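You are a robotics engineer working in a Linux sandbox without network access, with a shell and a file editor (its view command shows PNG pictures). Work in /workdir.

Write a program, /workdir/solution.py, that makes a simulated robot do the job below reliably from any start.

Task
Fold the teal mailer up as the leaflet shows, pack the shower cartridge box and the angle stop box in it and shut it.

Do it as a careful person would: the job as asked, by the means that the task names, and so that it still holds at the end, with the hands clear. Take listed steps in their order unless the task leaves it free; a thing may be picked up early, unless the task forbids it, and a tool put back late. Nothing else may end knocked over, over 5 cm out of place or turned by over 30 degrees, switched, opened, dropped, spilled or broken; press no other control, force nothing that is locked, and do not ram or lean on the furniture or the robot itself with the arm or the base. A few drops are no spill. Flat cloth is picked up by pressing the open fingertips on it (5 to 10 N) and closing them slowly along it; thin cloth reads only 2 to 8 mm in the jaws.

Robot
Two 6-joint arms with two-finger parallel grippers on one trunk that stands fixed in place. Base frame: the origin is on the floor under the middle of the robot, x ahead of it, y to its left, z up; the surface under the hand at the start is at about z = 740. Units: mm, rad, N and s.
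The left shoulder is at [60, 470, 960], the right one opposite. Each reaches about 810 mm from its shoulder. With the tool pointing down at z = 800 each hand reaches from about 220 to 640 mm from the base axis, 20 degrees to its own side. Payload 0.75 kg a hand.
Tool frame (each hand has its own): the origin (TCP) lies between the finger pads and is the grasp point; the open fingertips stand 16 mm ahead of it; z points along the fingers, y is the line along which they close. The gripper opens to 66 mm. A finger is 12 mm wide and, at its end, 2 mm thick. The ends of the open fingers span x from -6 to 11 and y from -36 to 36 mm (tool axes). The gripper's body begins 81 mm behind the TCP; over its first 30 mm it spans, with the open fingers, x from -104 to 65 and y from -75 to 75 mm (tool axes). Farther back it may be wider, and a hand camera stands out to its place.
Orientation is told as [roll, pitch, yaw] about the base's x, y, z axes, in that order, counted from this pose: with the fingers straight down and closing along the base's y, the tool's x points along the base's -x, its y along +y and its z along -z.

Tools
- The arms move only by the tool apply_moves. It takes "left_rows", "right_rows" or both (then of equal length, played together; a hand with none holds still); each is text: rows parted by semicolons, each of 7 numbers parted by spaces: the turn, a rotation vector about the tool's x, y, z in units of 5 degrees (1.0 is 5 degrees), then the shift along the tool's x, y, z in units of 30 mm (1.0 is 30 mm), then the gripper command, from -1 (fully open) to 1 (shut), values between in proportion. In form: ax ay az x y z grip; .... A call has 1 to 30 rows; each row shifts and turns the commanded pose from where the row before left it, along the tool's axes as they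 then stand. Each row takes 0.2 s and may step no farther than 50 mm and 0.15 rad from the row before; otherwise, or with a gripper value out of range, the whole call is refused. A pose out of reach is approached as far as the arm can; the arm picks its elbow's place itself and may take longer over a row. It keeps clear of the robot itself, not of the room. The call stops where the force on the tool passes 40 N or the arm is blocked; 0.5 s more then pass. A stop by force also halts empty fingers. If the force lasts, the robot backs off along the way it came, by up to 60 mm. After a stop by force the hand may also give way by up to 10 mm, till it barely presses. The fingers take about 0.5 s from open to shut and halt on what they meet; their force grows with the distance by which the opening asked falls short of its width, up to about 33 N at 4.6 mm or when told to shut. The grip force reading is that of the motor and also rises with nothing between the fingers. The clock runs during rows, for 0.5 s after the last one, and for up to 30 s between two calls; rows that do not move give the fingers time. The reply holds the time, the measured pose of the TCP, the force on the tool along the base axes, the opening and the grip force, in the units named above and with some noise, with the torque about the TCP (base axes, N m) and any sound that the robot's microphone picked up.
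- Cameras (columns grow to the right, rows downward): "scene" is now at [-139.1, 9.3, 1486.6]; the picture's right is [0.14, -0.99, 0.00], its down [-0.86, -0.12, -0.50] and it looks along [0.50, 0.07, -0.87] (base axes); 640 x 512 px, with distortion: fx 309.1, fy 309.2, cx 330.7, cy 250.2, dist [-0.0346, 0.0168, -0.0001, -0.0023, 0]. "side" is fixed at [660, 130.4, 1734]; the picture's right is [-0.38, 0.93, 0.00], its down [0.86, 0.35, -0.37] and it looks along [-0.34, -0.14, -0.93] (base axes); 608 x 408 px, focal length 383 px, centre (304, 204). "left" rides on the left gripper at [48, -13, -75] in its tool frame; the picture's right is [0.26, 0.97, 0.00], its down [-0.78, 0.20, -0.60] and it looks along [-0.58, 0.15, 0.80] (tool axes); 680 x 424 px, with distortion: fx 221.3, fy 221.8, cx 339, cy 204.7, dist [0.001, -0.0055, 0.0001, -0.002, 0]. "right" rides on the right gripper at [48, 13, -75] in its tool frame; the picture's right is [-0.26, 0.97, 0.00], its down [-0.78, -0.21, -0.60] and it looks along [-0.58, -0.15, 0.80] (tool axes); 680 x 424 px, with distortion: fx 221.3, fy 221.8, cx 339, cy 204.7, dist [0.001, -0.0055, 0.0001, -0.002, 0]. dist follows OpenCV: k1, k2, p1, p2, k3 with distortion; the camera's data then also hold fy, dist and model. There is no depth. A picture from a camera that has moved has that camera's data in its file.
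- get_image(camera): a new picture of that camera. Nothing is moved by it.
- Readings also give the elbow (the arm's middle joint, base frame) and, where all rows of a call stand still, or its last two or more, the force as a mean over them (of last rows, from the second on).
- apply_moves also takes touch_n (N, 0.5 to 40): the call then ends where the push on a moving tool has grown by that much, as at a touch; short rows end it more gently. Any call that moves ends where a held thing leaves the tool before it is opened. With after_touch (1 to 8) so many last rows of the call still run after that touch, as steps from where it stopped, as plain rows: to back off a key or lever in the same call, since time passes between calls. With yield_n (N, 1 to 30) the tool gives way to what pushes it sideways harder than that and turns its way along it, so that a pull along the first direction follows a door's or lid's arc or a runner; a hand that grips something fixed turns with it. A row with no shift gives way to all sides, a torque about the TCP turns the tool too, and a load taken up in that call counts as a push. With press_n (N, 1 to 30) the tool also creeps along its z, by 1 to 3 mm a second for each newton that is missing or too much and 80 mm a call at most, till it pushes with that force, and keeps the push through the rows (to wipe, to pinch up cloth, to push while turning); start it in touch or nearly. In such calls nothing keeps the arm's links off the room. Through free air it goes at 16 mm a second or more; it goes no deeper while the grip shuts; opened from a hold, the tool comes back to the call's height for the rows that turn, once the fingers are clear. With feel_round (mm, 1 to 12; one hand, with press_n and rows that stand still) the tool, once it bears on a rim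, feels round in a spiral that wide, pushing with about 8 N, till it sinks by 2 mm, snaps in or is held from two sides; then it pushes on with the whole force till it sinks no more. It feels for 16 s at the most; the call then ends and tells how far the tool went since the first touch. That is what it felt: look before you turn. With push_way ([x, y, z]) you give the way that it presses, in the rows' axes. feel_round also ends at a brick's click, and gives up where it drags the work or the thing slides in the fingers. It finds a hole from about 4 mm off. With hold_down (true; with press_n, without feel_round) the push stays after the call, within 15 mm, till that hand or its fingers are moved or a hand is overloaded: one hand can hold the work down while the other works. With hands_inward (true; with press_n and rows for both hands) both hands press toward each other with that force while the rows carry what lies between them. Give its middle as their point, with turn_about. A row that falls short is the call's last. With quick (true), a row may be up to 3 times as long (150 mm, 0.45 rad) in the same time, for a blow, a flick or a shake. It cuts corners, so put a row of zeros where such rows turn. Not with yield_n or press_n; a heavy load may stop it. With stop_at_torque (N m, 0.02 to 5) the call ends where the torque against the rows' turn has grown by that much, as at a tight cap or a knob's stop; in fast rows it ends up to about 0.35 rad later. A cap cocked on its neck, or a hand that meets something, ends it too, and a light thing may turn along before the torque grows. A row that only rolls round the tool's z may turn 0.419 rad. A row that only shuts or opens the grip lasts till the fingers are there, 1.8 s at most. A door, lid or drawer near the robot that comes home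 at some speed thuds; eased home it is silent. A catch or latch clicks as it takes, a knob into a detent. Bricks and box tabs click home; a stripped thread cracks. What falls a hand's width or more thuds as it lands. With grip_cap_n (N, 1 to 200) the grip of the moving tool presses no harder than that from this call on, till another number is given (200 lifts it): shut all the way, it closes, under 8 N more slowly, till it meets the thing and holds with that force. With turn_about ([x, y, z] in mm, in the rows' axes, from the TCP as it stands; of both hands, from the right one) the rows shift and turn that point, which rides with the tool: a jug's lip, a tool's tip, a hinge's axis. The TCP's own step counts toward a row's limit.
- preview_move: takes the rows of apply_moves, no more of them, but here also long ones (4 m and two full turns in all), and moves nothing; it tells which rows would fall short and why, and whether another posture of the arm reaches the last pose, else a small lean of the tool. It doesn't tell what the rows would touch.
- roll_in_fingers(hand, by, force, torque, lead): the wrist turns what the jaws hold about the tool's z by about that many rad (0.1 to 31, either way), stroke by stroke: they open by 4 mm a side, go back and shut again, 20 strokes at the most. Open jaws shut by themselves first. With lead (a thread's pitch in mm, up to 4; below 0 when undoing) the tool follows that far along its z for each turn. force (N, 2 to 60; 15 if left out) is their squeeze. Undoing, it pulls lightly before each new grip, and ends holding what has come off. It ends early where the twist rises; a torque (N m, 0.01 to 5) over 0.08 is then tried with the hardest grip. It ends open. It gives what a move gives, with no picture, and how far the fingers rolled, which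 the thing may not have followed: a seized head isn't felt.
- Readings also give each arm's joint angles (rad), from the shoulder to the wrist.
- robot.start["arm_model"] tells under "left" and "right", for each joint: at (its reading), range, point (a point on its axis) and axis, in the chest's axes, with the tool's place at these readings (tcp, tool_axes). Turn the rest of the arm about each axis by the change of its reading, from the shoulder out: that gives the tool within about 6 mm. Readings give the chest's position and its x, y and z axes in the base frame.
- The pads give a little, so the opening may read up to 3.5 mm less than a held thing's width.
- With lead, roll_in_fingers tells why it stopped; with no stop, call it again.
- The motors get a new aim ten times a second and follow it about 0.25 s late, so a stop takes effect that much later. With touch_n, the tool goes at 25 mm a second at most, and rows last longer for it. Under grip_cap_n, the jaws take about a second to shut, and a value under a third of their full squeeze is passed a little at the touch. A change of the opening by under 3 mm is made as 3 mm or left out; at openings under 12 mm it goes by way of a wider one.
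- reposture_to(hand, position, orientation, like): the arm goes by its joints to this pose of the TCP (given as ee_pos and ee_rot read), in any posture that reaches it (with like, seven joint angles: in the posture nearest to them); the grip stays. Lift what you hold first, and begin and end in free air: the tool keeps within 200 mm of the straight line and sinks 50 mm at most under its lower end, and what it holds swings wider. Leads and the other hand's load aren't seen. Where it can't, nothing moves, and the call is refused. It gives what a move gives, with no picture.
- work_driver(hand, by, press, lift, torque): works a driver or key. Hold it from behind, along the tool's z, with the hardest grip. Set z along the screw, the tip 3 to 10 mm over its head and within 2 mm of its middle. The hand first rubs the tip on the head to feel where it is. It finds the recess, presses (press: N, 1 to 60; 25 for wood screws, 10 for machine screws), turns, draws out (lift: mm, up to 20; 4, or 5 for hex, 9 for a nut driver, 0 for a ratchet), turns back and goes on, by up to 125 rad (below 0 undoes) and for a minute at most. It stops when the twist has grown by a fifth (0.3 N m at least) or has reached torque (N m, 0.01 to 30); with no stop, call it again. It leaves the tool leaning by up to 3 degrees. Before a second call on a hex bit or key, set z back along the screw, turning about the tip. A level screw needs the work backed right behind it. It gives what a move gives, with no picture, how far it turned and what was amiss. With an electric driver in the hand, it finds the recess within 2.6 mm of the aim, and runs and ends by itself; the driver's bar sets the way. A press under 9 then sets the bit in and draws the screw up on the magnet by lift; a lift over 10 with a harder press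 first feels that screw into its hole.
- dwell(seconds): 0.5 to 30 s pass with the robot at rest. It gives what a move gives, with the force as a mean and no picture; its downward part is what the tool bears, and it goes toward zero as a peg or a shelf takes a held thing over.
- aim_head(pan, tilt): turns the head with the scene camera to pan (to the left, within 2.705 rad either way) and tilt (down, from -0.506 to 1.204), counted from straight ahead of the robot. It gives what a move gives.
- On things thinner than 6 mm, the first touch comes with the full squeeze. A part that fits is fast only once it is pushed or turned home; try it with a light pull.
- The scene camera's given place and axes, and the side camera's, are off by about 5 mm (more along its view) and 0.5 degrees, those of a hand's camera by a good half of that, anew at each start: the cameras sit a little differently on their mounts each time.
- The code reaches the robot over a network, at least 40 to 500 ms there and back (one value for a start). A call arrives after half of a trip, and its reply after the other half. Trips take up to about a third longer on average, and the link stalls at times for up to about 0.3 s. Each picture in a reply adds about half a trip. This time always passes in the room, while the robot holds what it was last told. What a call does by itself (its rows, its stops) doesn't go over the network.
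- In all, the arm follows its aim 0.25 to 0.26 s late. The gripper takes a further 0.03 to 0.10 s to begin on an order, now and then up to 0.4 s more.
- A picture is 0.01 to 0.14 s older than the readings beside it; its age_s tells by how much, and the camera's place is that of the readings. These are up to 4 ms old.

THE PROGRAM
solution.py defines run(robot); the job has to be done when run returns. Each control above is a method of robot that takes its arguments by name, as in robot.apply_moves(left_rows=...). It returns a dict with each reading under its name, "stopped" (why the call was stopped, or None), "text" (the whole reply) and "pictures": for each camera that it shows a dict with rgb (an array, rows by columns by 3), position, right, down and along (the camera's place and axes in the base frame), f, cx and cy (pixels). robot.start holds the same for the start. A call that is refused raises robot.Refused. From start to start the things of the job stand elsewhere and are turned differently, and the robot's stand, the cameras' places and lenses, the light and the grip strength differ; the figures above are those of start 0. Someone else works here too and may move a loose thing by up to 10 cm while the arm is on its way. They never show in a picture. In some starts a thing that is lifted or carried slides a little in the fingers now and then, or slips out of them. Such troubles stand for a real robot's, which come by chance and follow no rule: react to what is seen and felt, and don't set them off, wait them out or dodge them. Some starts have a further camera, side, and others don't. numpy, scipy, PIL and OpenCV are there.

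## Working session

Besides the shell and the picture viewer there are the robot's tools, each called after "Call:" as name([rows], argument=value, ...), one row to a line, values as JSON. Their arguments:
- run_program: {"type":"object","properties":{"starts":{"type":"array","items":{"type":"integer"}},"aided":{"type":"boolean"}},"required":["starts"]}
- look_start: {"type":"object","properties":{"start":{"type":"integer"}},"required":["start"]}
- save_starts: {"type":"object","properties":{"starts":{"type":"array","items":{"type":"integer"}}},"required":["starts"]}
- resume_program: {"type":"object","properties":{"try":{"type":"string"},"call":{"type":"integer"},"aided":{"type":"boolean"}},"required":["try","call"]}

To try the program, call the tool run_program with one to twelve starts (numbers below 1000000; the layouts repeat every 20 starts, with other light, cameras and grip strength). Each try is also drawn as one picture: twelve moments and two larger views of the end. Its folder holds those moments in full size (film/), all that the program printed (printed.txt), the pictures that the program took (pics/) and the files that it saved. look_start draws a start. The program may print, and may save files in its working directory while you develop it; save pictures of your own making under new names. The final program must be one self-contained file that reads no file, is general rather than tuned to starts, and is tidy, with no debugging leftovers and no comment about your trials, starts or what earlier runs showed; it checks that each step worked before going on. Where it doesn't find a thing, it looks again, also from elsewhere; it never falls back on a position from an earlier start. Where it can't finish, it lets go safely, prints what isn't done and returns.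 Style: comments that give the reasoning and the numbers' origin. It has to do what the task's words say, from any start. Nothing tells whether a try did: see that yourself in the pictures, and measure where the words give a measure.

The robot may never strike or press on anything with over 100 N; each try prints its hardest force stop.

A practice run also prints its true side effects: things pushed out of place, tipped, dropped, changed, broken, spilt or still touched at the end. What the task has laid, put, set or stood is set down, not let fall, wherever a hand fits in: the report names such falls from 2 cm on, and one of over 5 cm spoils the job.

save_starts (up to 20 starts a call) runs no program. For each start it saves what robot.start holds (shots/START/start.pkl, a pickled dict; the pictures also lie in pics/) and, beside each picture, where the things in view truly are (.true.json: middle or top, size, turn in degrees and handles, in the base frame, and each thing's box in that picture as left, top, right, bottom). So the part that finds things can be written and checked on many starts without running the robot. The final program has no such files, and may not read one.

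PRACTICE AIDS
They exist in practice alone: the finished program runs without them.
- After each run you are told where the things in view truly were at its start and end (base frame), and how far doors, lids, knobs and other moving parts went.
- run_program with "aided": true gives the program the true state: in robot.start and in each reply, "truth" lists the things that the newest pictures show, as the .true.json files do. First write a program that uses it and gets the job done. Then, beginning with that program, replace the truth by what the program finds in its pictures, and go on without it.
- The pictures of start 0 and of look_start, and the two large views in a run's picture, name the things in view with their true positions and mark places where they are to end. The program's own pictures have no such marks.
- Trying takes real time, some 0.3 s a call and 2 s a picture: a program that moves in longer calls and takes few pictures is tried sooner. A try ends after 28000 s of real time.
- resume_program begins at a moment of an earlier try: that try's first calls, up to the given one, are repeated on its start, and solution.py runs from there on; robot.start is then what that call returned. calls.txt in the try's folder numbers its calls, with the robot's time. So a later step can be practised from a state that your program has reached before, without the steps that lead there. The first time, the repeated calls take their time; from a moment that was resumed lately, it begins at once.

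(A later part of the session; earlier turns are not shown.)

Call:
run_program(starts=[1017,1002,1001,1004,1005,1010,1012,1013], aided=true)

```text
start 1017: the program ran to its end; ended at 1759 s after 673 calls; force stops 0; side effects: none; picture: runs/064_start1017/film.png
truly, at the start (base frame, mm): teal mailer middle [425.0, -11.0, 741.0], turned 143.0 degrees; shower cartridge box middle [545.0, 338.0, 757.0], turned 106.0 degrees; teal mailer inside top [423.0, -14.0, 743.0], turned 143.0 degrees; angle stop box middle [374.0, -317.0, 756.0], turned 60.0 degrees; teal mailer right front ear middle [380.0, 117.0, 741.0], turned to -0.0 degrees (shut 90.0, open 0.0); teal mailer right outer wall middle [330.0, 60.0, 741.0], turned to -0.0 degrees (shut 90.0, open 0.0); teal mailer right wall top middle [307.0, 77.0, 741.0], turned to -0.0 degrees (shut 90.0, open 0.0); teal mailer right inner wall middle [284.0, 94.0, 741.0], turned to 0.0 degrees (shut 90.0, open 0.0); teal mailer lid middle [334.0, -133.0, 741.0], turned to -0.0 degrees (shut 90.0, open 0.0); teal mailer front wall middle [471.0, 51.0, 741.0], turned to 0.0 degrees (shut 90.0, open 0.0); teal mailer tuck flap middle [292.0, -191.0, 741.0], turned to -0.0 degrees (shut 90.0, open 0.0); teal mailer back wall middle [379.0, -73.0, 741.0], turned to -0.0 degrees (shut 90.0, open 0.0); teal mailer right lid wing middle [253.0, -74.0, 741.0], turned to 0.0 degrees (shut 90.0, open 0.0); teal mailer left lid wing middle [414.0, -194.0, 741.0], turned to 0.0 degrees (shut 90.0, open 0.0); teal mailer right back ear middle [290.0, -5.0, 741.0], turned to 0.0 degrees (shut 90.0, open 0.0); teal mailer left back ear middle [470.0, -139.0, 741.0], turned to 0.0 degrees (shut 90.0,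 open 0.0)
truly, at the end (base frame, mm): teal mailer middle [347.0, 0.0, 741.0], turned -93.0 degrees; shower cartridge box middle [354.0, 31.0, 760.0], turned -96.0 degrees; teal mailer inside top [351.0, 0.0, 743.0], turned -93.0 degrees; angle stop box middle [343.0, -45.0, 759.0], turned -179.0 degrees; turned post middle [380.0, -585.0, 805.0], turned -90.0 degrees; ball finial middle [260.0, -590.0, 762.0], turned -90.0 degrees; turned post middle [340.0, -655.0, 805.0], turned -90.0 degrees; teal mailer left wall top middle [351.0, 90.0, 792.0], turned to 94.8 degrees (shut 90.0, open 0.0); teal mailer right wall top middle [343.0, -90.0, 792.0], turned to 93.9 degrees (shut 90.0, open 0.0); teal mailer left outer wall middle [351.0, 93.0, 767.0], turned to 89.5 degrees (shut 90.0, open 0.0); teal mailer left front ear middle [321.0, 91.0, 766.0], turned to 89.4 degrees (shut 90.0, open 0.0); teal mailer right outer wall middle [343.0, -94.0, 767.0], turned to 89.5 degrees (shut 90.0, open 0.0); teal mailer left inner wall middle [351.0, 86.0, 767.0], turned to 84.4 degrees (shut 90.0, open 0.0); teal mailer right front ear middle [313.0, -89.0, 766.0], turned to 89.4 degrees (shut 90.0, open 0.0); teal mailer left lid wing middle [351.0, 81.0, 772.0], turned to 90.9 degrees (shut 90.0, open 0.0); teal mailer right back ear middle [372.0, -91.0, 765.0], turned to 89.4 degrees (shut 90.0, open 0.0)
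truly, parts that move: teal mailer right front ear turns from 90 (shut) to 0 (open) degrees: -0 at the start, -2.9 to 145.5 on the way, 89.4 at the end; teal mailer right outer wall turns from 90 (shut) to 0 (open) degrees: -0 at the start, -0.1 to 94.3 on the way, 89.5 at the end; teal mailer right wall top turns from 90 (shut) to 0 (open) degrees: -0 at the start, -0 to 97.8 on the way, 93.9 at the end; teal mailer right inner wall turns from 90 (shut) to 0 (open) degrees: 0 at the start, 0 to 109.8 on the way, 85.3 at the end; teal mailer lid turns from 90 (shut) to 0 (open) degrees: -0 at the start, -7.1 to 91.4 on the way, 91.4 at the end; teal mailer front wall turns from 90 (shut) to 0 (open) degrees: 0 at the start, 0 to 135.9 on the way, 89.2 at the end; teal mailer tuck flap turns from 90 (shut) to 0 (open) degrees: -0 at the start, -14.7 to 115.5 on the way, 88.1 at the end; teal mailer back wall turns from 90 (shut) to 0 (open) degrees: -0 at the start, -0.5 to 91.5 on the way, 91.2 at the end
putting the shower cartridge box aside
putting the angle stop box aside
placing the blank
placing the blank
placing the blank
placing the blank
lifting the front wall
lifting the front wall
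lifting the front wall
raising the front wall
lifting the back wall
raising the back wall
folding the right ears in
folding the left ears in
lifting the edge of the right side
raising the right outer wall
rolling the right inner wall in
lifting the edge of the left side
raising the left outer wall
rolling the left inner wall in
packing the shower cartridge box
packing the angle stop box
folding the right wing
folding the left wing
tucking the lid in
tucking the lid in
tucking the lid in
pressing the lid home
#656 tucking the lid in: lid=91 front=89 tuck=88 (347 0 741 y-93 t0)
#672 pressing the lid home:  (347 0 741 y-93 t0)
END 673 fer=89 or=90 rr=94 ir=85 lid=91 front=89 tuck=88 back=91 wr=90 wl=91 ber=89 bel=89 ol=90 fel=89 rl=95 il=84 M=(347 0 741 y-93 t0)

start 1002: the program ran to its end; ended at 1803 s after 625 calls; force stops 0; side effects: none; picture: runs/064_start1002/film.png
truly, at the start (base frame, mm): teal mailer middle [402.0, 60.0, 741.0], turned -75.0 degrees; shower cartridge box middle [311.0, 343.0, 757.0], turned -133.0 degrees; teal mailer inside top [406.0, 61.0, 743.0], turned -75.0 degrees; angle stop box middle [256.0, -370.0, 756.0], turned 118.0 degrees; teal mailer right front ear middle [357.0, -67.0, 741.0], turned to -0.0 degrees (shut 90.0, open 0.0); teal mailer right wall top middle [439.0, -83.0, 741.0], turned to -0.0 degrees (shut 90.0, open 0.0); teal mailer right outer wall middle [432.0, -55.0, 741.0], turned to -0.0 degrees (shut 90.0, open 0.0); teal mailer right inner wall middle [446.0, -110.0, 741.0], turned to 0.0 degrees (shut 90.0, open 0.0); teal mailer left wall top middle [365.0, 203.0, 741.0], turned to -0.0 degrees (shut 90.0, open 0.0); teal mailer left inner wall middle [358.0, 231.0, 741.0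], turned to 0.0 degrees (shut 90.0, open 0.0); teal mailer left outer wall middle [372.0, 175.0, 741.0], turned to -0.0 degrees (shut 90.0, open 0.0); teal mailer front wall middle [328.0, 41.0, 741.0], turned to 0.0 degrees (shut 90.0, open 0.0); teal mailer left front ear middle [301.0, 150.0, 741.0], turned to -0.0 degrees (shut 90.0, open 0.0); teal mailer left back ear middle [447.0, 188.0, 741.0], turned to 0.0 degrees (shut 90.0, open 0.0); teal mailer right back ear middle [503.0, -29.0, 741.0], turned to 0.0 degrees (shut 90.0, open 0.0); teal mailer left lid wing middle [525.0, 196.0, 741.0], turned to 0.0 degrees (shut 90.0, open 0.0)
truly, at the end (base frame, mm): teal mailer middle [341.0, -7.0, 741.0], turned -90.0 degrees; shower cartridge box middle [345.0, 24.0, 760.0], turned 89.0 degrees; teal mailer inside top [345.0, -7.0, 743.0], turned -90.0 degrees; angle stop box middle [335.0, -53.0, 759.0], turned 1.0 degrees; turned post middle [380.0, -585.0, 805.0], turned -90.0 degrees; ball finial middle [260.0, -590.0, 762.0], turned -90.0 degrees; turned post middle [340.0, -655.0, 805.0], turned -90.0 degrees; teal mailer right wall top middle [340.0, -97.0, 792.0], turned to 94.9 degrees (shut 90.0, open 0.0); teal mailer left wall top middle [341.0, 83.0, 792.0], turned to 94.8 degrees (shut 90.0, open 0.0); teal mailer right outer wall middle [340.0, -100.0, 767.0], turned to 89.5 degrees (shut 90.0, open 0.0); teal mailer right front ear middle [311.0, -97.0, 766.0], turned to 89.4 degrees (shut 90.0, open 0.0); teal mailer right inner wall middle [340.0, -93.0, 767.0], turned to 84.3 degrees (shut 90.0, open 0.0); teal mailer right back ear middle [369.0, -97.0, 765.0], turned to 89.4 degrees (shut 90.0, open 0.0); teal mailer right lid wing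 middle [341.0, -89.0, 772.0], turned to 91.0 degrees (shut 90.0, open 0.0); teal mailer left outer wall middle [341.0, 87.0, 767.0], turned to 89.5 degrees (shut 90.0, open 0.0); teal mailer left front ear middle [311.0, 83.0, 766.0], turned to 89.4 degrees (shut 90.0, open 0.0)
truly, parts that move: teal mailer right front ear turns from 90 (shut) to 0 (open) degrees: -0 at the start, -4.2 to 146.5 on the way, 89.4 at the end; teal mailer right wall top turns from 90 (shut) to 0 (open) degrees: -0 at the start, -0 to 98.4 on the way, 94.9 at the end; teal mailer right outer wall turns from 90 (shut) to 0 (open) degrees: -0 at the start, -0.1 to 96.7 on the way, 89.5 at the end; teal mailer right inner wall turns from 90 (shut) to 0 (open) degrees: 0 at the start, 0 to 110.8 on the way, 84.3 at the end; teal mailer left wall top turns from 90 (shut) to 0 (open) degrees: -0 at the start, -0 to 98.6 on the way, 94.8 at the end; teal mailer left inner wall turns from 90 (shut) to 0 (open) degrees: 0 at the start, 0 to 110.5 on the way, 84.4 at the end; teal mailer left outer wall turns from 90 (shut) to 0 (open) degrees: -0 at the start, -0.1 to 90.5 on the way, 89.5 at the end; teal mailer front wall turns from 90 (shut) to 0 (open) degrees: 0 at the start, 0 to 136.6 on the way, 89.2 at the end
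putting the shower cartridge box aside
putting the angle stop box aside
placing the blank
placing the blank
lifting the front wall
lifting the front wall
raising the front wall
lifting the back wall
raising the back wall
folding the right ears in
folding the left ears in
lifting the edge of the right side
raising the right outer wall
rolling the right inner wall in
lifting the edge of the left side
putting the mailer back
lifting the edge of the left side
raising the left outer wall
rolling the left inner wall in
packing the shower cartridge box
putting the mailer back
packing the angle stop box
folding the right wing
folding the left wing
tucking the lid in
tucking the lid in
tucking the lid in
pressing the lid home
#609 tucking the lid in: front=89 lid=91 tuck=88 (341 -7 742 y-90 t0)
#624 pressing the lid home:  (341 -7 741 y-90 t0)
END 625 fer=89 rr=95 or=90 ir=84 rl=95 il=84 ol=90 front=89 fel=89 bel=89 ber=89 wl=91 back=91 lid=91 tuck=88 wr=91 M=(341 -7 741 y-90 t0)

start 1001: the program ran to its end; ended at 1634 s after 635 calls; force stops 0; side effects: none; picture: runs/064_start1001/film.png
truly, at the start (base frame, mm): teal mailer middle [416.0, -28.0, 741.0], turned -24.0 degrees; shower cartridge box middle [460.0, 250.0, 757.0], turned -22.0 degrees; teal mailer inside top [417.0, -24.0, 743.0], turned -24.0 degrees; angle stop box middle [311.0, -308.0, 756.0], turned 32.0 degrees; teal mailer front wall middle [385.0, -98.0, 741.0], turned to 0.0 degrees (shut 90.0, open 0.0); teal mailer right front ear middle [488.0, -142.0, 741.0], turned to -0.0 degrees (shut 90.0, open 0.0); teal mailer left back ear middle [343.0, 86.0, 741.0], turned to 0.0 degrees (shut 90.0, open 0.0); teal mailer left lid wing middle [385.0, 153.0, 741.0],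 turned to 0.0 degrees (shut 90.0, open 0.0); teal mailer left front ear middle [283.0, -52.0, 741.0], turned to -0.0 degrees (shut 90.0, open 0.0); teal mailer left wall top middle [280.0, 31.0, 741.0], turned to -0.0 degrees (shut 90.0, open 0.0); teal mailer left outer wall middle [307.0, 20.0, 741.0], turned to -0.0 degrees (shut 90.0, open 0.0); teal mailer left inner wall middle [254.0, 42.0, 741.0], turned to -0.0 degrees (shut 90.0, open 0.0); teal mailer right outer wall middle [525.0, -76.0, 741.0], turned to -0.0 degrees (shut 90.0, open 0.0); teal mailer back wall middle [447.0, 43.0, 741.0], turned to -0.0 degrees (shut 90.0, open 0.0); teal mailer lid middle [477.0, 112.0, 741.0], turned to -0.0 degrees (shut 90.0, open 0.0); teal mailer right wall top middle [551.0, -87.0, 741.0], turned to -0.0 degrees (shut 90.0, open 0.0)
truly, at the end (base frame, mm): teal mailer middle [344.0, 2.0, 742.0], turned -91.0 degrees; shower cartridge box middle [351.0, 33.0, 760.0], turned -92.0 degrees; teal mailer inside top [348.0, 2.0, 743.0], turned -91.0 degrees; angle stop box middle [341.0, -43.0, 759.0], turned 180.0 degrees; turned post middle [430.0, -685.0, 805.0], turned -90.0 degrees; ball finial middle [310.0, -690.0, 762.0], turned -90.0 degrees; teal mailer left wall top middle [346.0, 93.0, 792.0], turned to 94.8 degrees (shut 90.0, open 0.0); teal mailer right wall top middle [343.0, -88.0, 792.0], turned to 94.9 degrees (shut 90.0, open 0.0); teal mailer left outer wall middle [346.0, 96.0, 767.0], turned to 89.5 degrees (shut 90.0, open 0.0); teal mailer right outer wall middle [343.0, -91.0, 767.0], turned to 89.5 degrees (shut 90.0, open 0.0); teal mailer left front ear middle [316.0, 93.0, 766.0], turned to 89.4 degrees (shut 90.0, open 0.0); teal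 mailer right front ear middle [314.0, -87.0, 766.0], turned to 89.4 degrees (shut 90.0, open 0.0); teal mailer right back ear middle [372.0, -88.0, 765.0], turned to 89.4 degrees (shut 90.0, open 0.0); teal mailer left inner wall middle [346.0, 89.0, 767.0], turned to 84.4 degrees (shut 90.0, open 0.0); teal mailer right inner wall middle [343.0, -84.0, 767.0], turned to 84.2 degrees (shut 90.0, open 0.0); teal mailer left back ear middle [374.0, 92.0, 765.0], turned to 89.4 degrees (shut 90.0, open 0.0)
truly, parts that move: teal mailer front wall turns from 90 (shut) to 0 (open) degrees: 0 at the start, 0 to 135.6 on the way, 89.3 at the end; teal mailer right front ear turns from 90 (shut) to 0 (open) degrees: -0 at the start, -2.3 to 147 on the way, 89.4 at the end; teal mailer left back ear turns from 90 (shut) to 0 (open) degrees: 0 at the start, -1.3 to 141.2 on the way, 89.4 at the end; teal mailer left lid wing turns from 90 (shut) to 0 (open) degrees: 0 at the start, -0.3 to 152.4 on the way, 90.6 at the end; teal mailer left front ear turns from 90 (shut) to 0 (open) degrees: -0 at the start, -5.8 to 150.2 on the way, 89.4 at the end; teal mailer left wall top turns from 90 (shut) to 0 (open) degrees: -0 at the start, -0 to 98.5 on the way, 94.8 at the end; teal mailer left outer wall turns from 90 (shut) to 0 (open) degrees: -0 at the start, -0.1 to 90.5 on the way, 89.5 at the end; teal mailer left inner wall turns from 90 (shut) to 0 (open) degrees: -0 at the start, -0 to 108.6 on the way, 84.4 at the end
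putting the shower cartridge box aside
putting the angle stop box aside
placing the blank
placing the blank
placing the blank
lifting the front wall
lifting the front wall
raising the front wall
lifting the back wall
raising the back wall
folding the right ears in
putting the mailer back
folding the left ears in
lifting the edge of the right side
raising the right outer wall
rolling the right inner wall in
lifting the edge of the left side
raising the left outer wall
rolling the left inner wall in
packing the shower cartridge box
packing the angle stop box
folding the right wing
folding the left wing
tucking the lid in
tucking the lid in
tucking the lid in
pressing the lid home
#615 tucking the lid in: front=89 lid=91 tuck=88 (344 2 742 y-91 t0)
#634 pressing the lid home: lid=92 (344 2 742 y-91 t0)
END 635 front=89 fer=89 bel=89 wl=91 fel=89 rl=95 ol=90 il=84 or=90 back=91 lid=92 rr=95 tuck=88 wr=91 ber=89 ir=84 M=(344 2 742 y-91 t0)

start 1004: the program ran to its end; ended at 1828 s after 726 calls; force stops 0; side effects: none; picture: runs/064_start1004/film.png
truly, at the start (base frame, mm): teal mailer middle [424.0, -47.0, 741.0], turned -151.0 degrees; shower cartridge box middle [475.0, 375.0, 757.0], turned -70.0 degrees; teal mailer inside top [426.0, -51.0, 743.0], turned -151.0 degrees; angle stop box middle [242.0, -294.0, 756.0], turned -167.0 degrees; teal mailer right back ear middle [361.0, -167.0, 741.0], turned to 0.0 degrees (shut 90.0, open 0.0); teal mailer right lid wing middle [409.0, -230.0, 741.0], turned to 0.0 degrees (shut 90.0, open 0.0); teal mailer right outer wall middle [319.0, -104.0, 741.0], turned to -0.0 degrees (shut 90.0, open 0.0); teal mailer right wall top middle [294.0, -118.0, 741.0], turned to -0.0 degrees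 (shut 90.0, open 0.0); teal mailer back wall middle [461.0, -115.0, 741.0], turned to -0.0 degrees (shut 90.0, open 0.0); teal mailer right inner wall middle [269.0, -131.0, 741.0], turned to 0.0 degrees (shut 90.0, open 0.0); teal mailer lid middle [497.0, -181.0, 741.0], turned to -0.0 degrees (shut 90.0, open 0.0); teal mailer right front ear middle [289.0, -34.0, 741.0], turned to -0.0 degrees (shut 90.0, open 0.0); teal mailer tuck flap middle [531.0, -244.0, 741.0], turned to -0.0 degrees (shut 90.0, open 0.0); teal mailer front wall middle [387.0, 20.0, 741.0], turned to 0.0 degrees (shut 90.0, open 0.0); teal mailer left lid wing middle [585.0, -134.0, 741.0], turned to 0.0 degrees (shut 90.0, open 0.0); teal mailer left back ear middle [558.0, -60.0, 741.0], turned to 0.0 degrees (shut 90.0, open 0.0)
truly, at the end (base frame, mm): teal mailer middle [346.0, -11.0, 742.0], turned -88.0 degrees; shower cartridge box middle [351.0, 20.0, 760.0], turned -89.0 degrees; teal mailer inside top [350.0, -10.0, 743.0], turned -88.0 degrees; angle stop box middle [348.0, -57.0, 759.0], turned 7.0 degrees; turned post middle [380.0, -635.0, 805.0], turned -90.0 degrees; ball finial middle [260.0, -640.0, 762.0], turned -90.0 degrees; turned post middle [340.0, -705.0, 805.0], turned -90.0 degrees; teal mailer right wall top middle [349.0, -101.0, 792.0], turned to 95.0 degrees (shut 90.0, open 0.0); teal mailer right outer wall middle [349.0, -104.0, 767.0], turned to 89.5 degrees (shut 90.0, open 0.0); teal mailer right front ear middle [319.0, -102.0, 766.0], turned to 89.4 degrees (shut 90.0, open 0.0); teal mailer left wall top middle [342.0, 80.0, 792.0], turned to 94.8 degrees (shut 90.0, open 0.0); teal mailer right inner wall middle [349.0, -97.0, 767.0], turned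 to 84.2 degrees (shut 90.0, open 0.0); teal mailer right lid wing middle [349.0, -92.0, 772.0], turned to 90.3 degrees (shut 90.0, open 0.0); teal mailer right back ear middle [378.0, -100.0, 765.0], turned to 89.4 degrees (shut 90.0, open 0.0); teal mailer left outer wall middle [342.0, 83.0, 767.0], turned to 89.5 degrees (shut 90.0, open 0.0); teal mailer left back ear middle [371.0, 81.0, 765.0], turned to 89.4 degrees (shut 90.0, open 0.0)
truly, parts that move: teal mailer right back ear turns from 90 (shut) to 0 (open) degrees: 0 at the start, -1.2 to 142.1 on the way, 89.4 at the end; teal mailer right lid wing turns from 90 (shut) to 0 (open) degrees: 0 at the start, 0 to 151 on the way, 90.3 at the end; teal mailer right outer wall turns from 90 (shut) to 0 (open) degrees: -0 at the start, -0.2 to 93.5 on the way, 89.5 at the end; teal mailer right wall top turns from 90 (shut) to 0 (open) degrees: -0 at the start, -0.5 to 97.7 on the way, 95 at the end; teal mailer back wall turns from 90 (shut) to 0 (open) degrees: -0 at the start, -0 to 91.5 on the way, 91.2 at the end; teal mailer right inner wall turns from 90 (shut) to 0 (open) degrees: 0 at the start, -0.2 to 109.4 on the way, 84.2 at the end; teal mailer lid turns from 90 (shut) to 0 (open) degrees: -0 at the start, -7.3 to 91.5 on the way, 91.5 at the end; teal mailer right front ear turns from 90 (shut) to 0 (open) degrees: -0 at the start, -2.5 to 150.5 on the way, 89.4 at the end
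putting the shower cartridge box aside
putting the angle stop box aside
placing the blank
placing the blank
placing the blank
placing the blank
lifting the front wall
lifting the front wall
lifting the front wall
lifting the front wall
lifting the front wall
raising the front wall
lifting the back wall
raising the back wall
raising the back wall: the right hand cannot reach [339. -59. 803.]
raising the back wall
putting the mailer back
folding the right ears in
folding the left ears in
lifting the edge of the right side
raising the right outer wall
rolling the right inner wall in
lifting the edge of the left side
raising the left outer wall
rolling the left inner wall in
packing the shower cartridge box
packing the angle stop box
folding the right wing
folding the left wing
tucking the lid in
tucking the lid in
tucking the lid in
pressing the lid home
#710 tucking the lid in: lid=91 tuck=88 front=89 (346 -11 742 y-88 t0)
#725 pressing the lid home: lid=92 (346 -11 742 y-88 t0)
END 726 ber=89 wr=90 or=90 rr=95 back=91 ir=84 lid=92 fer=89 tuck=88 front=89 wl=90 bel=89 fel=89 ol=90 rl=95 il=84 M=(346 -11 742 y-88 t0)

start 1005: the program ran to its end; ended at 2129 s after 822 calls; force stops 0; side effects: none; picture: runs/064_start1005/film.png
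truly, at the start (base frame, mm): teal mailer middle [402.0, -22.0, 741.0], turned -88.0 degrees; shower cartridge box middle [488.0, 238.0, 757.0], turned -36.0 degrees; teal mailer inside top [406.0, -22.0, 743.0], turned -88.0 degrees; angle stop box middle [405.0, -358.0, 756.0], turned 173.0 degrees; teal mailer left front ear middle [323.0, 88.0, 741.0], turned to -0.0 degrees (shut 90.0, open 0.0); teal mailer left outer wall middle [398.0, 97.0, 741.0], turned to -0.0 degrees (shut 90.0, open 0.0); teal mailer left wall top middle [398.0, 126.0, 741.0], turned to -0.0 degrees (shut 90.0, open 0.0); teal mailer left inner wall middle [397.0, 154.0, 741.0], turned to 0.0 degrees (shut 90.0, open 0.0); teal mailer front wall middle [325.0, -24.0, 741.0], turned to 0.0 degrees (shut 90.0, open 0.0); teal mailer left back ear middle [474.0, 92.0, 741.0], turned to 0.0 degrees (shut 90.0, open 0.0); teal mailer right front ear middle [330.0, -137.0, 741.0], turned to -0.0 degrees (shut 90.0, open 0.0); teal mailer back wall middle [479.0, -20.0, 741.0], turned to -0.0 degrees (shut 90.0, open 0.0); teal mailer right outer wall middle [405.0, -141.0, 741.0], turned to -0.0 degrees (shut 90.0, open 0.0); teal mailer right wall top middle [406.0, -170.0, 741.0], turned to -0.0 degrees (shut 90.0, open 0.0); teal mailer right inner wall middle [407.0, -198.0, 741.0], turned to 0.0 degrees (shut 90.0, open 0.0); teal mailer left lid wing middle [552.0, 82.0, 741.0], turned to 0.0 degrees (shut 90.0, open 0.0)
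truly, at the end (base frame, mm): teal mailer middle [352.0, 4.0, 741.0], turned -89.0 degrees; shower cartridge box middle [354.0, 32.0, 760.0], turned -92.0 degrees; teal mailer inside top [356.0, 4.0, 743.0], turned -89.0 degrees; angle stop box middle [356.0, -46.0, 759.0], turned -2.0 degrees; turned post middle [430.0, -635.0, 805.0], turned -90.0 degrees; ball finial middle [310.0, -640.0, 762.0], turned -90.0 degrees; turned post middle [390.0, -705.0, 805.0], turned -90.0 degrees; teal mailer left wall top middle [351.0, 95.0, 792.0], turned to 94.8 degrees (shut 90.0, open 0.0); teal mailer right wall top middle [353.0, -86.0, 792.0], turned to 93.9 degrees (shut 90.0, open 0.0); teal mailer left outer wall middle [351.0, 98.0, 767.0], turned to 89.5 degrees (shut 90.0, open 0.0); teal mailer left front ear middle [322.0, 94.0, 766.0], turned to 89.4 degrees (shut 90.0, open 0.0); teal mailer left inner wall middle [351.0, 91.0, 767.0], turned to 84.4 degrees (shut 90.0, open 0.0); teal mailer left back ear middle [380.0, 95.0, 765.0], turned to 89.4 degrees (shut 90.0, open 0.0); teal mailer right outer wall middle [353.0, -89.0, 767.0], turned to 89.5 degrees (shut 90.0, open 0.0); teal mailer left lid wing middle [352.0, 86.0, 772.0], turned to 90.4 degrees (shut 90.0, open 0.0); teal mailer right front ear middle [324.0, -86.0, 766.0], turned to 89.4 degrees (shut 90.0, open 0.0)
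truly, parts that move: teal mailer left front ear turns from 90 (shut) to 0 (open) degrees: -0 at the start, -2.5 to 150.9 on the way, 89.4 at the end; teal mailer left outer wall turns from 90 (shut) to 0 (open) degrees: -0 at the start, -0.1 to 90.5 on the way, 89.5 at the end; teal mailer left wall top turns from 90 (shut) to 0 (open) degrees: -0 at the start, -0 to 98.6 on the way, 94.8 at the end; teal mailer left inner wall turns from 90 (shut) to 0 (open) degrees: 0 at the start, 0 to 110 on the way, 84.4 at the end; teal mailer front wall turns from 90 (shut) to 0 (open) degrees: 0 at the start, 0 to 135.5 on the way, 89.3 at the end; teal mailer left back ear turns from 90 (shut) to 0 (open) degrees: 0 at the start, -0.7 to 140.8 on the way, 89.4 at the end; teal mailer right front ear turns from 90 (shut) to 0 (open) degrees: -0 at the start, -2.2 to 147.9 on the way, 89.4 at the end; teal mailer back wall turns from 90 (shut) to 0 (open) degrees: -0 at the start, -0 to 91.5 on the way, 91.2 at the end
putting the shower cartridge box aside
putting the angle stop box aside
placing the blank
lifting the front wall
lifting the front wall
lifting the front wall
lifting the front wall
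lifting the front wall
lifting the front wall
putting the mailer back
lifting the front wall
lifting the front wall
lifting the front wall
lifting the front wall
lifting the front wall
raising the front wall
lifting the back wall
raising the back wall
folding the right ears in
putting the mailer back
folding the left ears in
lifting the edge of the right side
raising the right outer wall
rolling the right inner wall in
lifting the edge of the left side
raising the left outer wall
rolling the left inner wall in
packing the shower cartridge box
packing the angle stop box
folding the right wing
putting the mailer back
folding the left wing
tucking the lid in
tucking the lid in
tucking the lid in
pressing the lid home
#803 tucking the lid in: front=89 rr=94 ir=85 lid=88 tuck=91 (352 5 741 y-89 t0)
#821 pressing the lid home: lid=92 wr=91 tuck=88 (352 4 741 y-89 t0)
END 822 fel=89 ol=90 rl=95 il=84 front=89 bel=89 fer=89 back=91 or=90 rr=94 ir=85 wl=90 ber=89 lid=92 wr=91 tuck=88 M=(352 4 741 y-89 t0)

start 1010: the program ran to its end; ended at 1734 s after 676 calls; force stops 0; side effects: none; picture: runs/064_start1010/film.png
truly, at the start (base frame, mm): teal mailer middle [417.0, -20.0, 741.0], turned -149.0 degrees; shower cartridge box middle [569.0, 288.0, 757.0], turned -104.0 degrees; teal mailer inside top [420.0, -24.0, 743.0], turned -149.0 degrees; angle stop box middle [447.0, -310.0, 756.0], turned 75.0 degrees; teal mailer right back ear middle [361.0, -143.0, 741.0], turned to 0.0 degrees (shut 90.0, open 0.0); teal mailer right outer wall middle [316.0, -82.0, 741.0], turned to -0.0 degrees (shut 90.0, open 0.0); teal mailer right wall top middle [291.0, -97.0, 741.0], turned to 0.0 degrees (shut 90.0, open 0.0); teal mailer right inner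 wall middle [267.0, -112.0, 741.0], turned to 0.0 degrees (shut 90.0, open 0.0); teal mailer right lid wing middle [412.0, -203.0, 741.0], turned to 0.0 degrees (shut 90.0, open 0.0); teal mailer right front ear middle [282.0, -14.0, 741.0], turned to -0.0 degrees (shut 90.0, open 0.0); teal mailer back wall middle [458.0, -86.0, 741.0], turned to -0.0 degrees (shut 90.0, open 0.0); teal mailer lid middle [497.0, -150.0, 741.0], turned to -0.0 degrees (shut 90.0, open 0.0); teal mailer front wall middle [378.0, 45.0, 741.0], turned to 0.0 degrees (shut 90.0, open 0.0); teal mailer tuck flap middle [534.0, -212.0, 741.0], turned to -0.0 degrees (shut 90.0, open 0.0); teal mailer left back ear middle [553.0, -26.0, 741.0], turned to 0.0 degrees (shut 90.0, open 0.0); teal mailer left outer wall middle [519.0, 42.0, 741.0], turned to -0.0 degrees (shut 90.0, open 0.0)
truly, at the end (base frame, mm): teal mailer middle [351.0, 2.0, 741.0], turned -91.0 degrees; shower cartridge box middle [356.0, 30.0, 760.0], turned -91.0 degrees; teal mailer inside top [355.0, 2.0, 743.0], turned -91.0 degrees; angle stop box middle [352.0, -45.0, 759.0], turned 179.0 degrees; turned post middle [430.0, -635.0, 805.0], turned -90.0 degrees; ball finial middle [310.0, -640.0, 762.0], turned -90.0 degrees; turned post middle [390.0, -705.0, 805.0], turned -90.0 degrees; teal mailer right wall top middle [350.0, -88.0, 792.0], turned to 94.9 degrees (shut 90.0, open 0.0); teal mailer left wall top middle [352.0, 93.0, 792.0], turned to 94.8 degrees (shut 90.0, open 0.0); teal mailer right outer wall middle [350.0, -91.0, 767.0], turned to 89.5 degrees (shut 90.0, open 0.0); teal mailer left outer wall middle [352.0, 96.0, 767.0], turned to 89.5 degrees (shut 90.0, open 0.0); teal mailer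 right front ear middle [320.0, -87.0, 766.0], turned to 89.4 degrees (shut 90.0, open 0.0); teal mailer left front ear middle [323.0, 93.0, 766.0], turned to 89.4 degrees (shut 90.0, open 0.0); teal mailer right back ear middle [378.0, -88.0, 765.0], turned to 89.4 degrees (shut 90.0, open 0.0); teal mailer right inner wall middle [350.0, -84.0, 767.0], turned to 84.3 degrees (shut 90.0, open 0.0); teal mailer right lid wing middle [350.0, -79.0, 772.0], turned to 90.9 degrees (shut 90.0, open 0.0)
truly, parts that move: teal mailer right back ear turns from 90 (shut) to 0 (open) degrees: 0 at the start, -1.4 to 143.9 on the way, 89.4 at the end; teal mailer right outer wall turns from 90 (shut) to 0 (open) degrees: -0 at the start, -0.1 to 93.9 on the way, 89.5 at the end; teal mailer right wall top turns from 90 (shut) to 0 (open) degrees: 0 at the start, -0.1 to 99.2 on the way, 94.9 at the end; teal mailer right inner wall turns from 90 (shut) to 0 (open) degrees: 0 at the start, 0 to 110.2 on the way, 84.3 at the end; teal mailer right lid wing turns from 90 (shut) to 0 (open) degrees: 0 at the start, 0 to 152.5 on the way, 90.9 at the end; teal mailer right front ear turns from 90 (shut) to 0 (open) degrees: -0 at the start, -3.1 to 147.6 on the way, 89.4 at the end; teal mailer back wall turns from 90 (shut) to 0 (open) degrees: -0 at the start, -0 to 91.5 on the way, 91.2 at the end; teal mailer lid turns from 90 (shut) to 0 (open) degrees: -0 at the start, -8.3 to 91.5 on the way, 91.5 at the end
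putting the shower cartridge box aside
putting the angle stop box aside
placing the blank
placing the blank
placing the blank
lifting the front wall
lifting the front wall
putting the mailer back
raising the front wall
lifting the back wall
raising the back wall
folding the right ears in
putting the mailer back
folding the left ears in
lifting the edge of the right side
raising the right outer wall
rolling the right inner wall in
lifting the edge of the left side
raising the left outer wall
rolling the left inner wall in
packing the shower cartridge box
packing the angle stop box
folding the right wing
folding the left wing
tucking the lid in
tucking the lid in
tucking the lid in
pressing the lid home
#656 tucking the lid in: lid=84 tuck=95 (351 3 742 y-91 t0)
#675 pressing the lid home: lid=92 front=89 tuck=88 (351 2 741 y-91 t0)
END 676 ber=89 or=90 rr=95 ir=84 wr=91 fer=89 back=91 lid=92 front=89 tuck=88 bel=89 ol=90 fel=89 rl=95 il=84 wl=90 M=(351 2 741 y-91 t0)

start 1012: the program ran to its end; ended at 1759 s after 673 calls; force stops 0; side effects: none; picture: runs/064_start1012/film.png
truly, at the start (base frame, mm): teal mailer middle [430.0, -68.0, 741.0], turned -148.0 degrees; shower cartridge box middle [384.0, 278.0, 757.0], turned 46.0 degrees; teal mailer inside top [432.0, -71.0, 743.0], turned -148.0 degrees; angle stop box middle [424.0, -353.0, 756.0], turned 31.0 degrees; teal mailer front wall middle [389.0, -3.0, 741.0], turned to 0.0 degrees (shut 90.0, open 0.0); teal mailer right back ear middle [376.0, -192.0, 741.0], turned to 0.0 degrees (shut 90.0, open 0.0); teal mailer right lid wing middle [428.0, -251.0, 741.0], turned to 0.0 degrees (shut 90.0, open 0.0); teal mailer left front ear middle [484.0, 56.0, 741.0], turned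 to -0.0 degrees (shut 90.0, open 0.0); teal mailer right inner wall middle [282.0, -162.0, 741.0], turned to 0.0 degrees (shut 90.0, open 0.0); teal mailer right wall top middle [305.0, -147.0, 741.0], turned to -0.0 degrees (shut 90.0, open 0.0); teal mailer right outer wall middle [330.0, -132.0, 741.0], turned to -0.0 degrees (shut 90.0, open 0.0); teal mailer right front ear middle [295.0, -64.0, 741.0], turned to -0.0 degrees (shut 90.0, open 0.0); teal mailer back wall middle [472.0, -133.0, 741.0], turned to -0.0 degrees (shut 90.0, open 0.0); teal mailer lid middle [512.0, -196.0, 741.0], turned to -0.0 degrees (shut 90.0, open 0.0); teal mailer left outer wall middle [530.0, -4.0, 741.0], turned to -0.0 degrees (shut 90.0, open 0.0); teal mailer left wall top middle [555.0, 12.0, 741.0], turned to -0.0 degrees (shut 90.0, open 0.0)
truly, at the end (base frame, mm): teal mailer middle [338.0, 0.0, 741.0], turned -87.0 degrees; shower cartridge box middle [341.0, 30.0, 760.0], turned -88.0 degrees; teal mailer inside top [342.0, 0.0, 743.0], turned -87.0 degrees; angle stop box middle [337.0, -46.0, 759.0], turned -176.0 degrees; teal mailer left wall top middle [334.0, 90.0, 792.0], turned to 94.8 degrees (shut 90.0, open 0.0); teal mailer right wall top middle [342.0, -90.0, 792.0], turned to 94.0 degrees (shut 90.0, open 0.0); teal mailer left outer wall middle [334.0, 93.0, 767.0], turned to 89.5 degrees (shut 90.0, open 0.0); teal mailer right outer wall middle [342.0, -94.0, 767.0], turned to 89.5 degrees (shut 90.0, open 0.0); teal mailer left back ear middle [362.0, 91.0, 765.0], turned to 89.4 degrees (shut 90.0, open 0.0); teal mailer right front ear middle [313.0, -92.0, 766.0], turned to 89.4 degrees (shut 90.0, open 0.0); teal mailer left inner wall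 middle [334.0, 86.0, 767.0], turned to 84.4 degrees (shut 90.0, open 0.0); teal mailer left front ear middle [304.0, 88.0, 766.0], turned to 89.4 degrees (shut 90.0, open 0.0); teal mailer left lid wing middle [335.0, 82.0, 772.0], turned to 90.5 degrees (shut 90.0, open 0.0); teal mailer right inner wall middle [342.0, -86.0, 767.0], turned to 85.2 degrees (shut 90.0, open 0.0); teal mailer right back ear middle [371.0, -89.0, 765.0], turned to 89.4 degrees (shut 90.0, open 0.0); teal mailer right lid wing middle [342.0, -82.0, 772.0], turned to 90.7 degrees (shut 90.0, open 0.0)
truly, parts that move: teal mailer front wall turns from 90 (shut) to 0 (open) degrees: 0 at the start, 0 to 135.5 on the way, 89.1 at the end; teal mailer right back ear turns from 90 (shut) to 0 (open) degrees: 0 at the start, -2 to 145.9 on the way, 89.4 at the end; teal mailer right lid wing turns from 90 (shut) to 0 (open) degrees: 0 at the start, 0 to 153.2 on the way, 90.7 at the end; teal mailer left front ear turns from 90 (shut) to 0 (open) degrees: -0 at the start, -2.2 to 150.8 on the way, 89.4 at the end; teal mailer right inner wall turns from 90 (shut) to 0 (open) degrees: 0 at the start, 0 to 110 on the way, 85.2 at the end; teal mailer right wall top turns from 90 (shut) to 0 (open) degrees: -0 at the start, -0.1 to 98.8 on the way, 94 at the end; teal mailer right outer wall turns from 90 (shut) to 0 (open) degrees: -0 at the start, -0.1 to 96.2 on the way, 89.5 at the end; teal mailer right front ear turns from 90 (shut) to 0 (open) degrees: -0 at the start, -2.2 to 149.2 on the way, 89.4 at the end
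putting the shower cartridge box aside
putting the angle stop box aside
placing the blank
placing the blank
placing the blank
lifting the front wall
lifting the front wall
lifting the front wall
lifting the front wall
lifting the front wall
raising the front wall
lifting the back wall
raising the back wall
folding the right ears in
folding the left ears in
lifting the edge of the right side
raising the right outer wall
rolling the right inner wall in
lifting the edge of the left side
raising the left outer wall
rolling the left inner wall in
packing the shower cartridge box
packing the angle stop box
folding the right wing
folding the left wing
tucking the lid in
tucking the lid in
tucking the lid in
pressing the lid home
#653 tucking the lid in: front=89 ir=85 rr=94 lid=90 tuck=89 (338 0 741 y-87 t0)
#672 pressing the lid home: lid=91 tuck=88 (338 0 741 y-87 t0)
END 673 front=89 ber=89 wr=91 fel=89 ir=85 rr=94 or=90 fer=89 back=91 lid=91 ol=90 rl=95 tuck=88 wl=90 il=84 bel=89 M=(338 0 741 y-87 t0)

start 1013: the program ran to its end; ended at 2017 s after 770 calls; force stops 0; side effects: none; picture: runs/064_start1013/film.png
truly, at the start (base frame, mm): teal mailer middle [390.0, 57.0, 741.0], turned 153.0 degrees; shower cartridge box middle [488.0, 237.0, 757.0], turned 171.0 degrees; teal mailer inside top [388.0, 53.0, 743.0], turned 153.0 degrees; angle stop box middle [576.0, -293.0, 756.0], turned 42.0 degrees; turned post middle [340.0, -705.0, 805.0], turned -90.0 degrees; turned post middle [380.0, -635.0, 805.0], turned -90.0 degrees; ball finial middle [260.0, -640.0, 762.0], turned -90.0 degrees; teal mailer front wall middle [425.0, 125.0, 741.0], turned to 0.0 degrees (shut 90.0, open 0.0); teal mailer right front ear middle [325.0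, 176.0, 741.0], turned to -0.0 degrees (shut 90.0, open 0.0); teal mailer left front ear middle [524.0, 72.0, 741.0], turned to -0.0 degrees (shut 90.0, open 0.0); teal mailer right outer wall middle [285.0, 112.0, 741.0], turned to -0.0 degrees (shut 90.0, open 0.0); teal mailer right wall top middle [259.0, 125.0, 741.0], turned to -0.0 degrees (shut 90.0, open 0.0); teal mailer right inner wall middle [234.0, 138.0, 741.0], turned to 0.0 degrees (shut 90.0, open 0.0); teal mailer left outer wall middle [496.0, 2.0, 741.0], turned to -0.0 degrees (shut 90.0, open 0.0); teal mailer left wall top middle [521.0, -11.0, 741.0], turned to -0.0 degrees (shut 90.0, open 0.0); teal mailer back wall middle [355.0, -12.0, 741.0], turned to -0.0 degrees (shut 90.0, open 0.0)
truly, at the end (base frame, mm): teal mailer middle [346.0, -8.0, 741.0], turned -88.0 degrees; shower cartridge box middle [350.0, 26.0, 760.0], turned 92.0 degrees; teal mailer inside top [350.0, -8.0, 743.0], turned -88.0 degrees; angle stop box middle [350.0, -53.0, 759.0], turned -175.0 degrees; turned post middle [380.0, -635.0, 805.0], turned -90.0 degrees; ball finial middle [260.0, -640.0, 762.0], turned -90.0 degrees; turned post middle [340.0, -705.0, 805.0], turned -90.0 degrees; teal mailer right wall top middle [349.0, -98.0, 792.0], turned to 93.8 degrees (shut 90.0, open 0.0); teal mailer right outer wall middle [349.0, -101.0, 767.0], turned to 89.5 degrees (shut 90.0, open 0.0); teal mailer right front ear middle [319.0, -99.0, 766.0], turned to 89.4 degrees (shut 90.0, open 0.0); teal mailer left wall top middle [343.0, 82.0, 792.0], turned to 94.8 degrees (shut 90.0, open 0.0); teal mailer right inner wall middle [349.0, -94.0, 767.0], turned to 85.4 degrees (shut 90.0, open 0.0); teal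 mailer right back ear middle [378.0, -97.0, 765.0], turned to 89.4 degrees (shut 90.0, open 0.0); teal mailer right lid wing middle [349.0, -89.0, 772.0], turned to 90.9 degrees (shut 90.0, open 0.0); teal mailer left outer wall middle [343.0, 86.0, 767.0], turned to 89.5 degrees (shut 90.0, open 0.0); teal mailer left front ear middle [313.0, 81.0, 766.0], turned to 89.4 degrees (shut 90.0, open 0.0)
truly, parts that move: teal mailer front wall turns from 90 (shut) to 0 (open) degrees: 0 at the start, 0 to 136.8 on the way, 89.2 at the end; teal mailer right front ear turns from 90 (shut) to 0 (open) degrees: -0 at the start, -4.6 to 145.5 on the way, 89.4 at the end; teal mailer left front ear turns from 90 (shut) to 0 (open) degrees: -0 at the start, -4.6 to 146.7 on the way, 89.4 at the end; teal mailer right outer wall turns from 90 (shut) to 0 (open) degrees: -0 at the start, -0.1 to 94.1 on the way, 89.5 at the end; teal mailer right wall top turns from 90 (shut) to 0 (open) degrees: -0 at the start, -0 to 98 on the way, 93.8 at the end; teal mailer right inner wall turns from 90 (shut) to 0 (open) degrees: 0 at the start, 0 to 109.6 on the way, 85.4 at the end; teal mailer left outer wall turns from 90 (shut) to 0 (open) degrees: -0 at the start, -0.1 to 90.5 on the way, 89.5 at the end; teal mailer left wall top turns from 90 (shut) to 0 (open) degrees: -0 at the start, -0 to 98.5 on the way, 94.8 at the end
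putting the shower cartridge box aside
putting the angle stop box aside
placing the blank
placing the blank
placing the blank
placing the blank
placing the blank
placing the blank
placing the blank
placing the blank
placing the blank
lifting the front wall
lifting the front wall
putting the mailer back
lifting the front wall
lifting the front wall
lifting the front wall
raising the front wall
lifting the back wall
raising the back wall
folding the right ears in
folding the left ears in
lifting the edge of the right side
raising the right outer wall
putting the mailer back
rolling the right inner wall in
lifting the edge of the left side
raising the left outer wall
rolling the left inner wall in
packing the shower cartridge box
packing the angle stop box
folding the right wing
folding the left wing
tucking the lid in
tucking the lid in
tucking the lid in
pressing the lid home
#752 tucking the lid in: front=89 tuck=90 lid=89 (346 -8 741 y-88 t0)
#769 pressing the lid home: tuck=88 lid=91 (346 -8 741 y-88 t0)
END 770 front=89 fer=89 fel=89 or=90 rr=94 ir=85 ol=90 rl=95 back=91 tuck=88 wl=90 lid=91 bel=89 ber=89 wr=91 il=84 M=(346 -8 741 y-88 t0)
```

```bash
cd /workdir; for s in 1001 1002 1004 1005 1010 1012 1013 1017; do echo == $s; awk '/^== .*raising the front/{exit} /pinch s/{print}' runs/064_start$s/log.txt | sed 's/  */ /g; s/\[ /[/g; s/ \]/]/g; s/M=([^)]*)//g; s/front=/f/g' | cut -c1-190; done
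```

```text
== 1001
#144 pinch s0.6 a0.3 w55.9/56.6 F19 e[-1.1 -0.2 0.8] r[-0.1 0.2 -0.2] | 10:f10  w-1 20:f20 w-1 30:f8  w-12 
#167 pinch s0.0 a7.5 w57.3/55.4 F16 e[0.6 -0.2 0.9] r[0. 0. -0.3] | 16:f17 w2 25:f26 w2 34:f35 w-1 43:f40 w-6 52:f48 w-5 f26 
== 1002
#120 pinch s0.6 a0.8 w57.0/56.5 F17 e[-0.1 1.7 0.8] r[0.1 -0. -0.] | 11:f10  w0 20:f20 w0 30:f30 w0 40:f15  w-9 f14 
#148 pinch s0.0 a13.5 w54.3/53.9 F15 e[-0.1 1.1 0.7] r[-0.2 -0.1 -0.1] | 23:f24  w0 33:f33 w-0 42:f42 w-4 52:f49  w-5 f26 
== 1004
#150 pinch s0.6 a0.9 w54.5/56.5 F16 e[-8. 0.3 0.2] r[-0.2 0.7 0.2] | 11: w-11 
#170 pinch s1.3 a1.1 w53.3/56.5 F25 e[-10. 1.4 0.6] r[-0.6 1. 0.4] | 11: w-11 
#190 pinch s2.0 a1.0 w48.2/56.6 F25 e[-12.8 2.1 0.7] r[-0.5 1.3 0.6] | 11: w-14 
#212 pinch s0 a1.3 w55.3/56.5 F18 e[-0. -1.2 0.4] r[-0.5 0.3 -0.3] | 11:f10 w-1 21:f19 w-1 30:f29 w-1 40:f8  w-14 
#238 pinch s0.0 a8.2 w54.2/55.3 F19 e[-0.1 0.1 0.4] r[-0. 0.3 -0.3] | 19:f19 w-1 30:f30 w-1 41:f38  w-6 52:f48 w-5 f24
== 1005
#126 pinch s0.6 a1.1 w53.2/56.5 F15 e[-2. -1.5 -0.8] r[-0.2 0.3 -0.2] | 11:f9  w-3 21:f0  w-8 30: w-12 
#149 pinch s1.3 a0.9 w51.5/56.6 F17 e[-8.1 2.1 -0.9] r[-0.4 0.7 0.4] | 11: w-12 
#168 pinch s2.0 a0.8 w52.0/56.6 F22 e[-10.7 -1.4 -0.8] r[-1. 1.2 0.5] | 11: w-13 
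#190 pinch s0 a0.9 w55.1/56.5 F14 e[-0.2 -1.6 -0.8] r[0. -0.1 -0.2] | 11:f10  w-1 20:f0  w-9 30: w-12 
#212 pinch s0.6 a0.7 w63.6/56.5 F15 e[-3.5 1.2 -1.2] r[-0. 0.2 -0.1] | 11: w-9 
#241 pinch s1.3 a0.4 w56.3/56.6 F21 e[-8.6 -0.6 -1.] r[-0.7 0.9 0.1] | 10: w-11 
#260 pinch s2.0 a0.3 w51.7/56.7 F26 e[-10.9 0.2 -0.6] r[-0.9 1.3 0.7] | 10: w-11 
#281 pinch s0 a0.8 w53.8/56.5 F16 e[-0.5 -2. -0.7] r[-0.2 0.1 -0.4] | 11:f9  w-3 20:f0  w-9 
#303 pinch s0.6 a0.7 w52.0/56.6 F17 e[-1.5 -1.3 -0.6] r[-0.4 0.5 -0.2] | 10:f9  w-5 20:f18  w-4 30:f2  w-11 
#328 pinch s1.3 a2.5 w52.5/56.3 F18 e[-6.7 0.3 -0.9] r[-0.3 0.8 -0.] | 12:f10  w-8 21:f18  w-7 31:f27 w-7 40:f35 w-6 f16 
#353 pinch s0.0 a16.2 w51.7/53.0 F17 e[0.1 -1. -0.8] r[-0. 0.4 -0.1] | 25:f25  w-1 34:f34 w-1 43:f43 w-1 52:f50 w-5 f26 
== 1010
#140 pinch s0.6 a0.3 w52.5/56.6 F19 e[-1.3 -0.9 0.1] r[-0.5 0.5 -0.1] | 10:f9  w-4 20:f19 w-4 30:f26  w-7 40:f35 w-7 lid=1 f16 bel=1 ol=6 fel=1 rl=3 il=2 wl=6 
#175 pinch s0.0 a15.7 w52.9/53.2 F18 e[0.2 0.3 0.2] r[-0.1 -0.1 -0.2] | 25:f25  w-1 34:f34 w-1 43:f44 w-1 52:f51 w-5 f26 
== 1012
#126 pinch s0.6 a0.1 w53.8/56.6 F17 e[-6.9 0.6 -0.5] r[-0.2 0.6 0.] | 10: w-12 
#146 pinch s1.3 a1.0 w49.0/56.5 F20 e[-7. 0.3 -0.2] r[-0.5 0.8 0.5] | 11: w-14 
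#167 pinch s2.0 a0.7 w48.3/56.6 F23 e[-13. 2.2 0.1] r[-0.5 1.1 0.9] | 11: w-13 
#189 pinch s0 a1.1 w54.9/56.5 F20 e[-1. -1.3 -0.2] r[-0.4 -0. -0.4] | 11:f9  w-2 21:f19 w-2 30:f29 w-2 40:f11  w-14 
#215 pinch s0.0 a10.8 w54.5/54.6 F14 e[-0.8 -1. -0.3] r[-0.5 0.3 -0.2] | 21:f21  w-0 31:f32  w-0 42:f36  w-5 52:f44  w-5 f22 
== 1013
#214 pinch s0.6 a0.1 w54.7/56.6 F18 e[-9.4 1. -0.5] r[-0.3 0.7 0.3] | 10: w-11 
#244 pinch s1.3 a0.5 w53.1/56.6 F21 e[-9.6 -0.1 -0.5] r[-0.7 1. 0.5] | 10: w-13 
#264 pinch s2.0 a0.6 w50.5/56.6 F24 e[-11.9 -0.1 -0.1] r[-1.1 1.2 0.7] | 10: w-13 
#288 pinch s0 a0.8 w57.5/56.5 F16 e[-2. 1.1 -0.6] r[-0.1 0.3 -0.] | 11:f10  w1 20:f20 w1 30:f5  w-12 
#314 pinch s0.0 a4.9 w57.7/55.9 F17 e[-2. 0.7 -0.6] r[-0.1 0.3 -0.1] | 14:f14  w2 24:f24 w1 33:f34 w1 43:f42  w-3 52:f47  w-5 f24 
== 1017
#154 pinch s0.6 a0.0 w52.2/56.6 F19 e[-2.3 0.7 0.6] r[-0.3 0.7 -0.3] | 10:f9  w-4 20:f18  w-4 30:f6  w-12 
#180 pinch s0.0 a6.0 w57.0/55.7 F15 e[0.2 0.6 0.6] r[0.2 0.3 -0.] | 15:f16  w1 24:f25 w1 34:f34 w1 43:f38  w-6 52:f46 w-5 f19 back=1 bel=1 ol=4 rl=2 il=2 
#205 pinch s0.0 a18.5 w51.0/52.2 F15 e[0.2 1.1 0.8] r[-0.1 -0. -0.] | 27:f28 w-1 35:f36 w-2 44:f42  w-6 52:f50 w-5 f27 wl=1
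```

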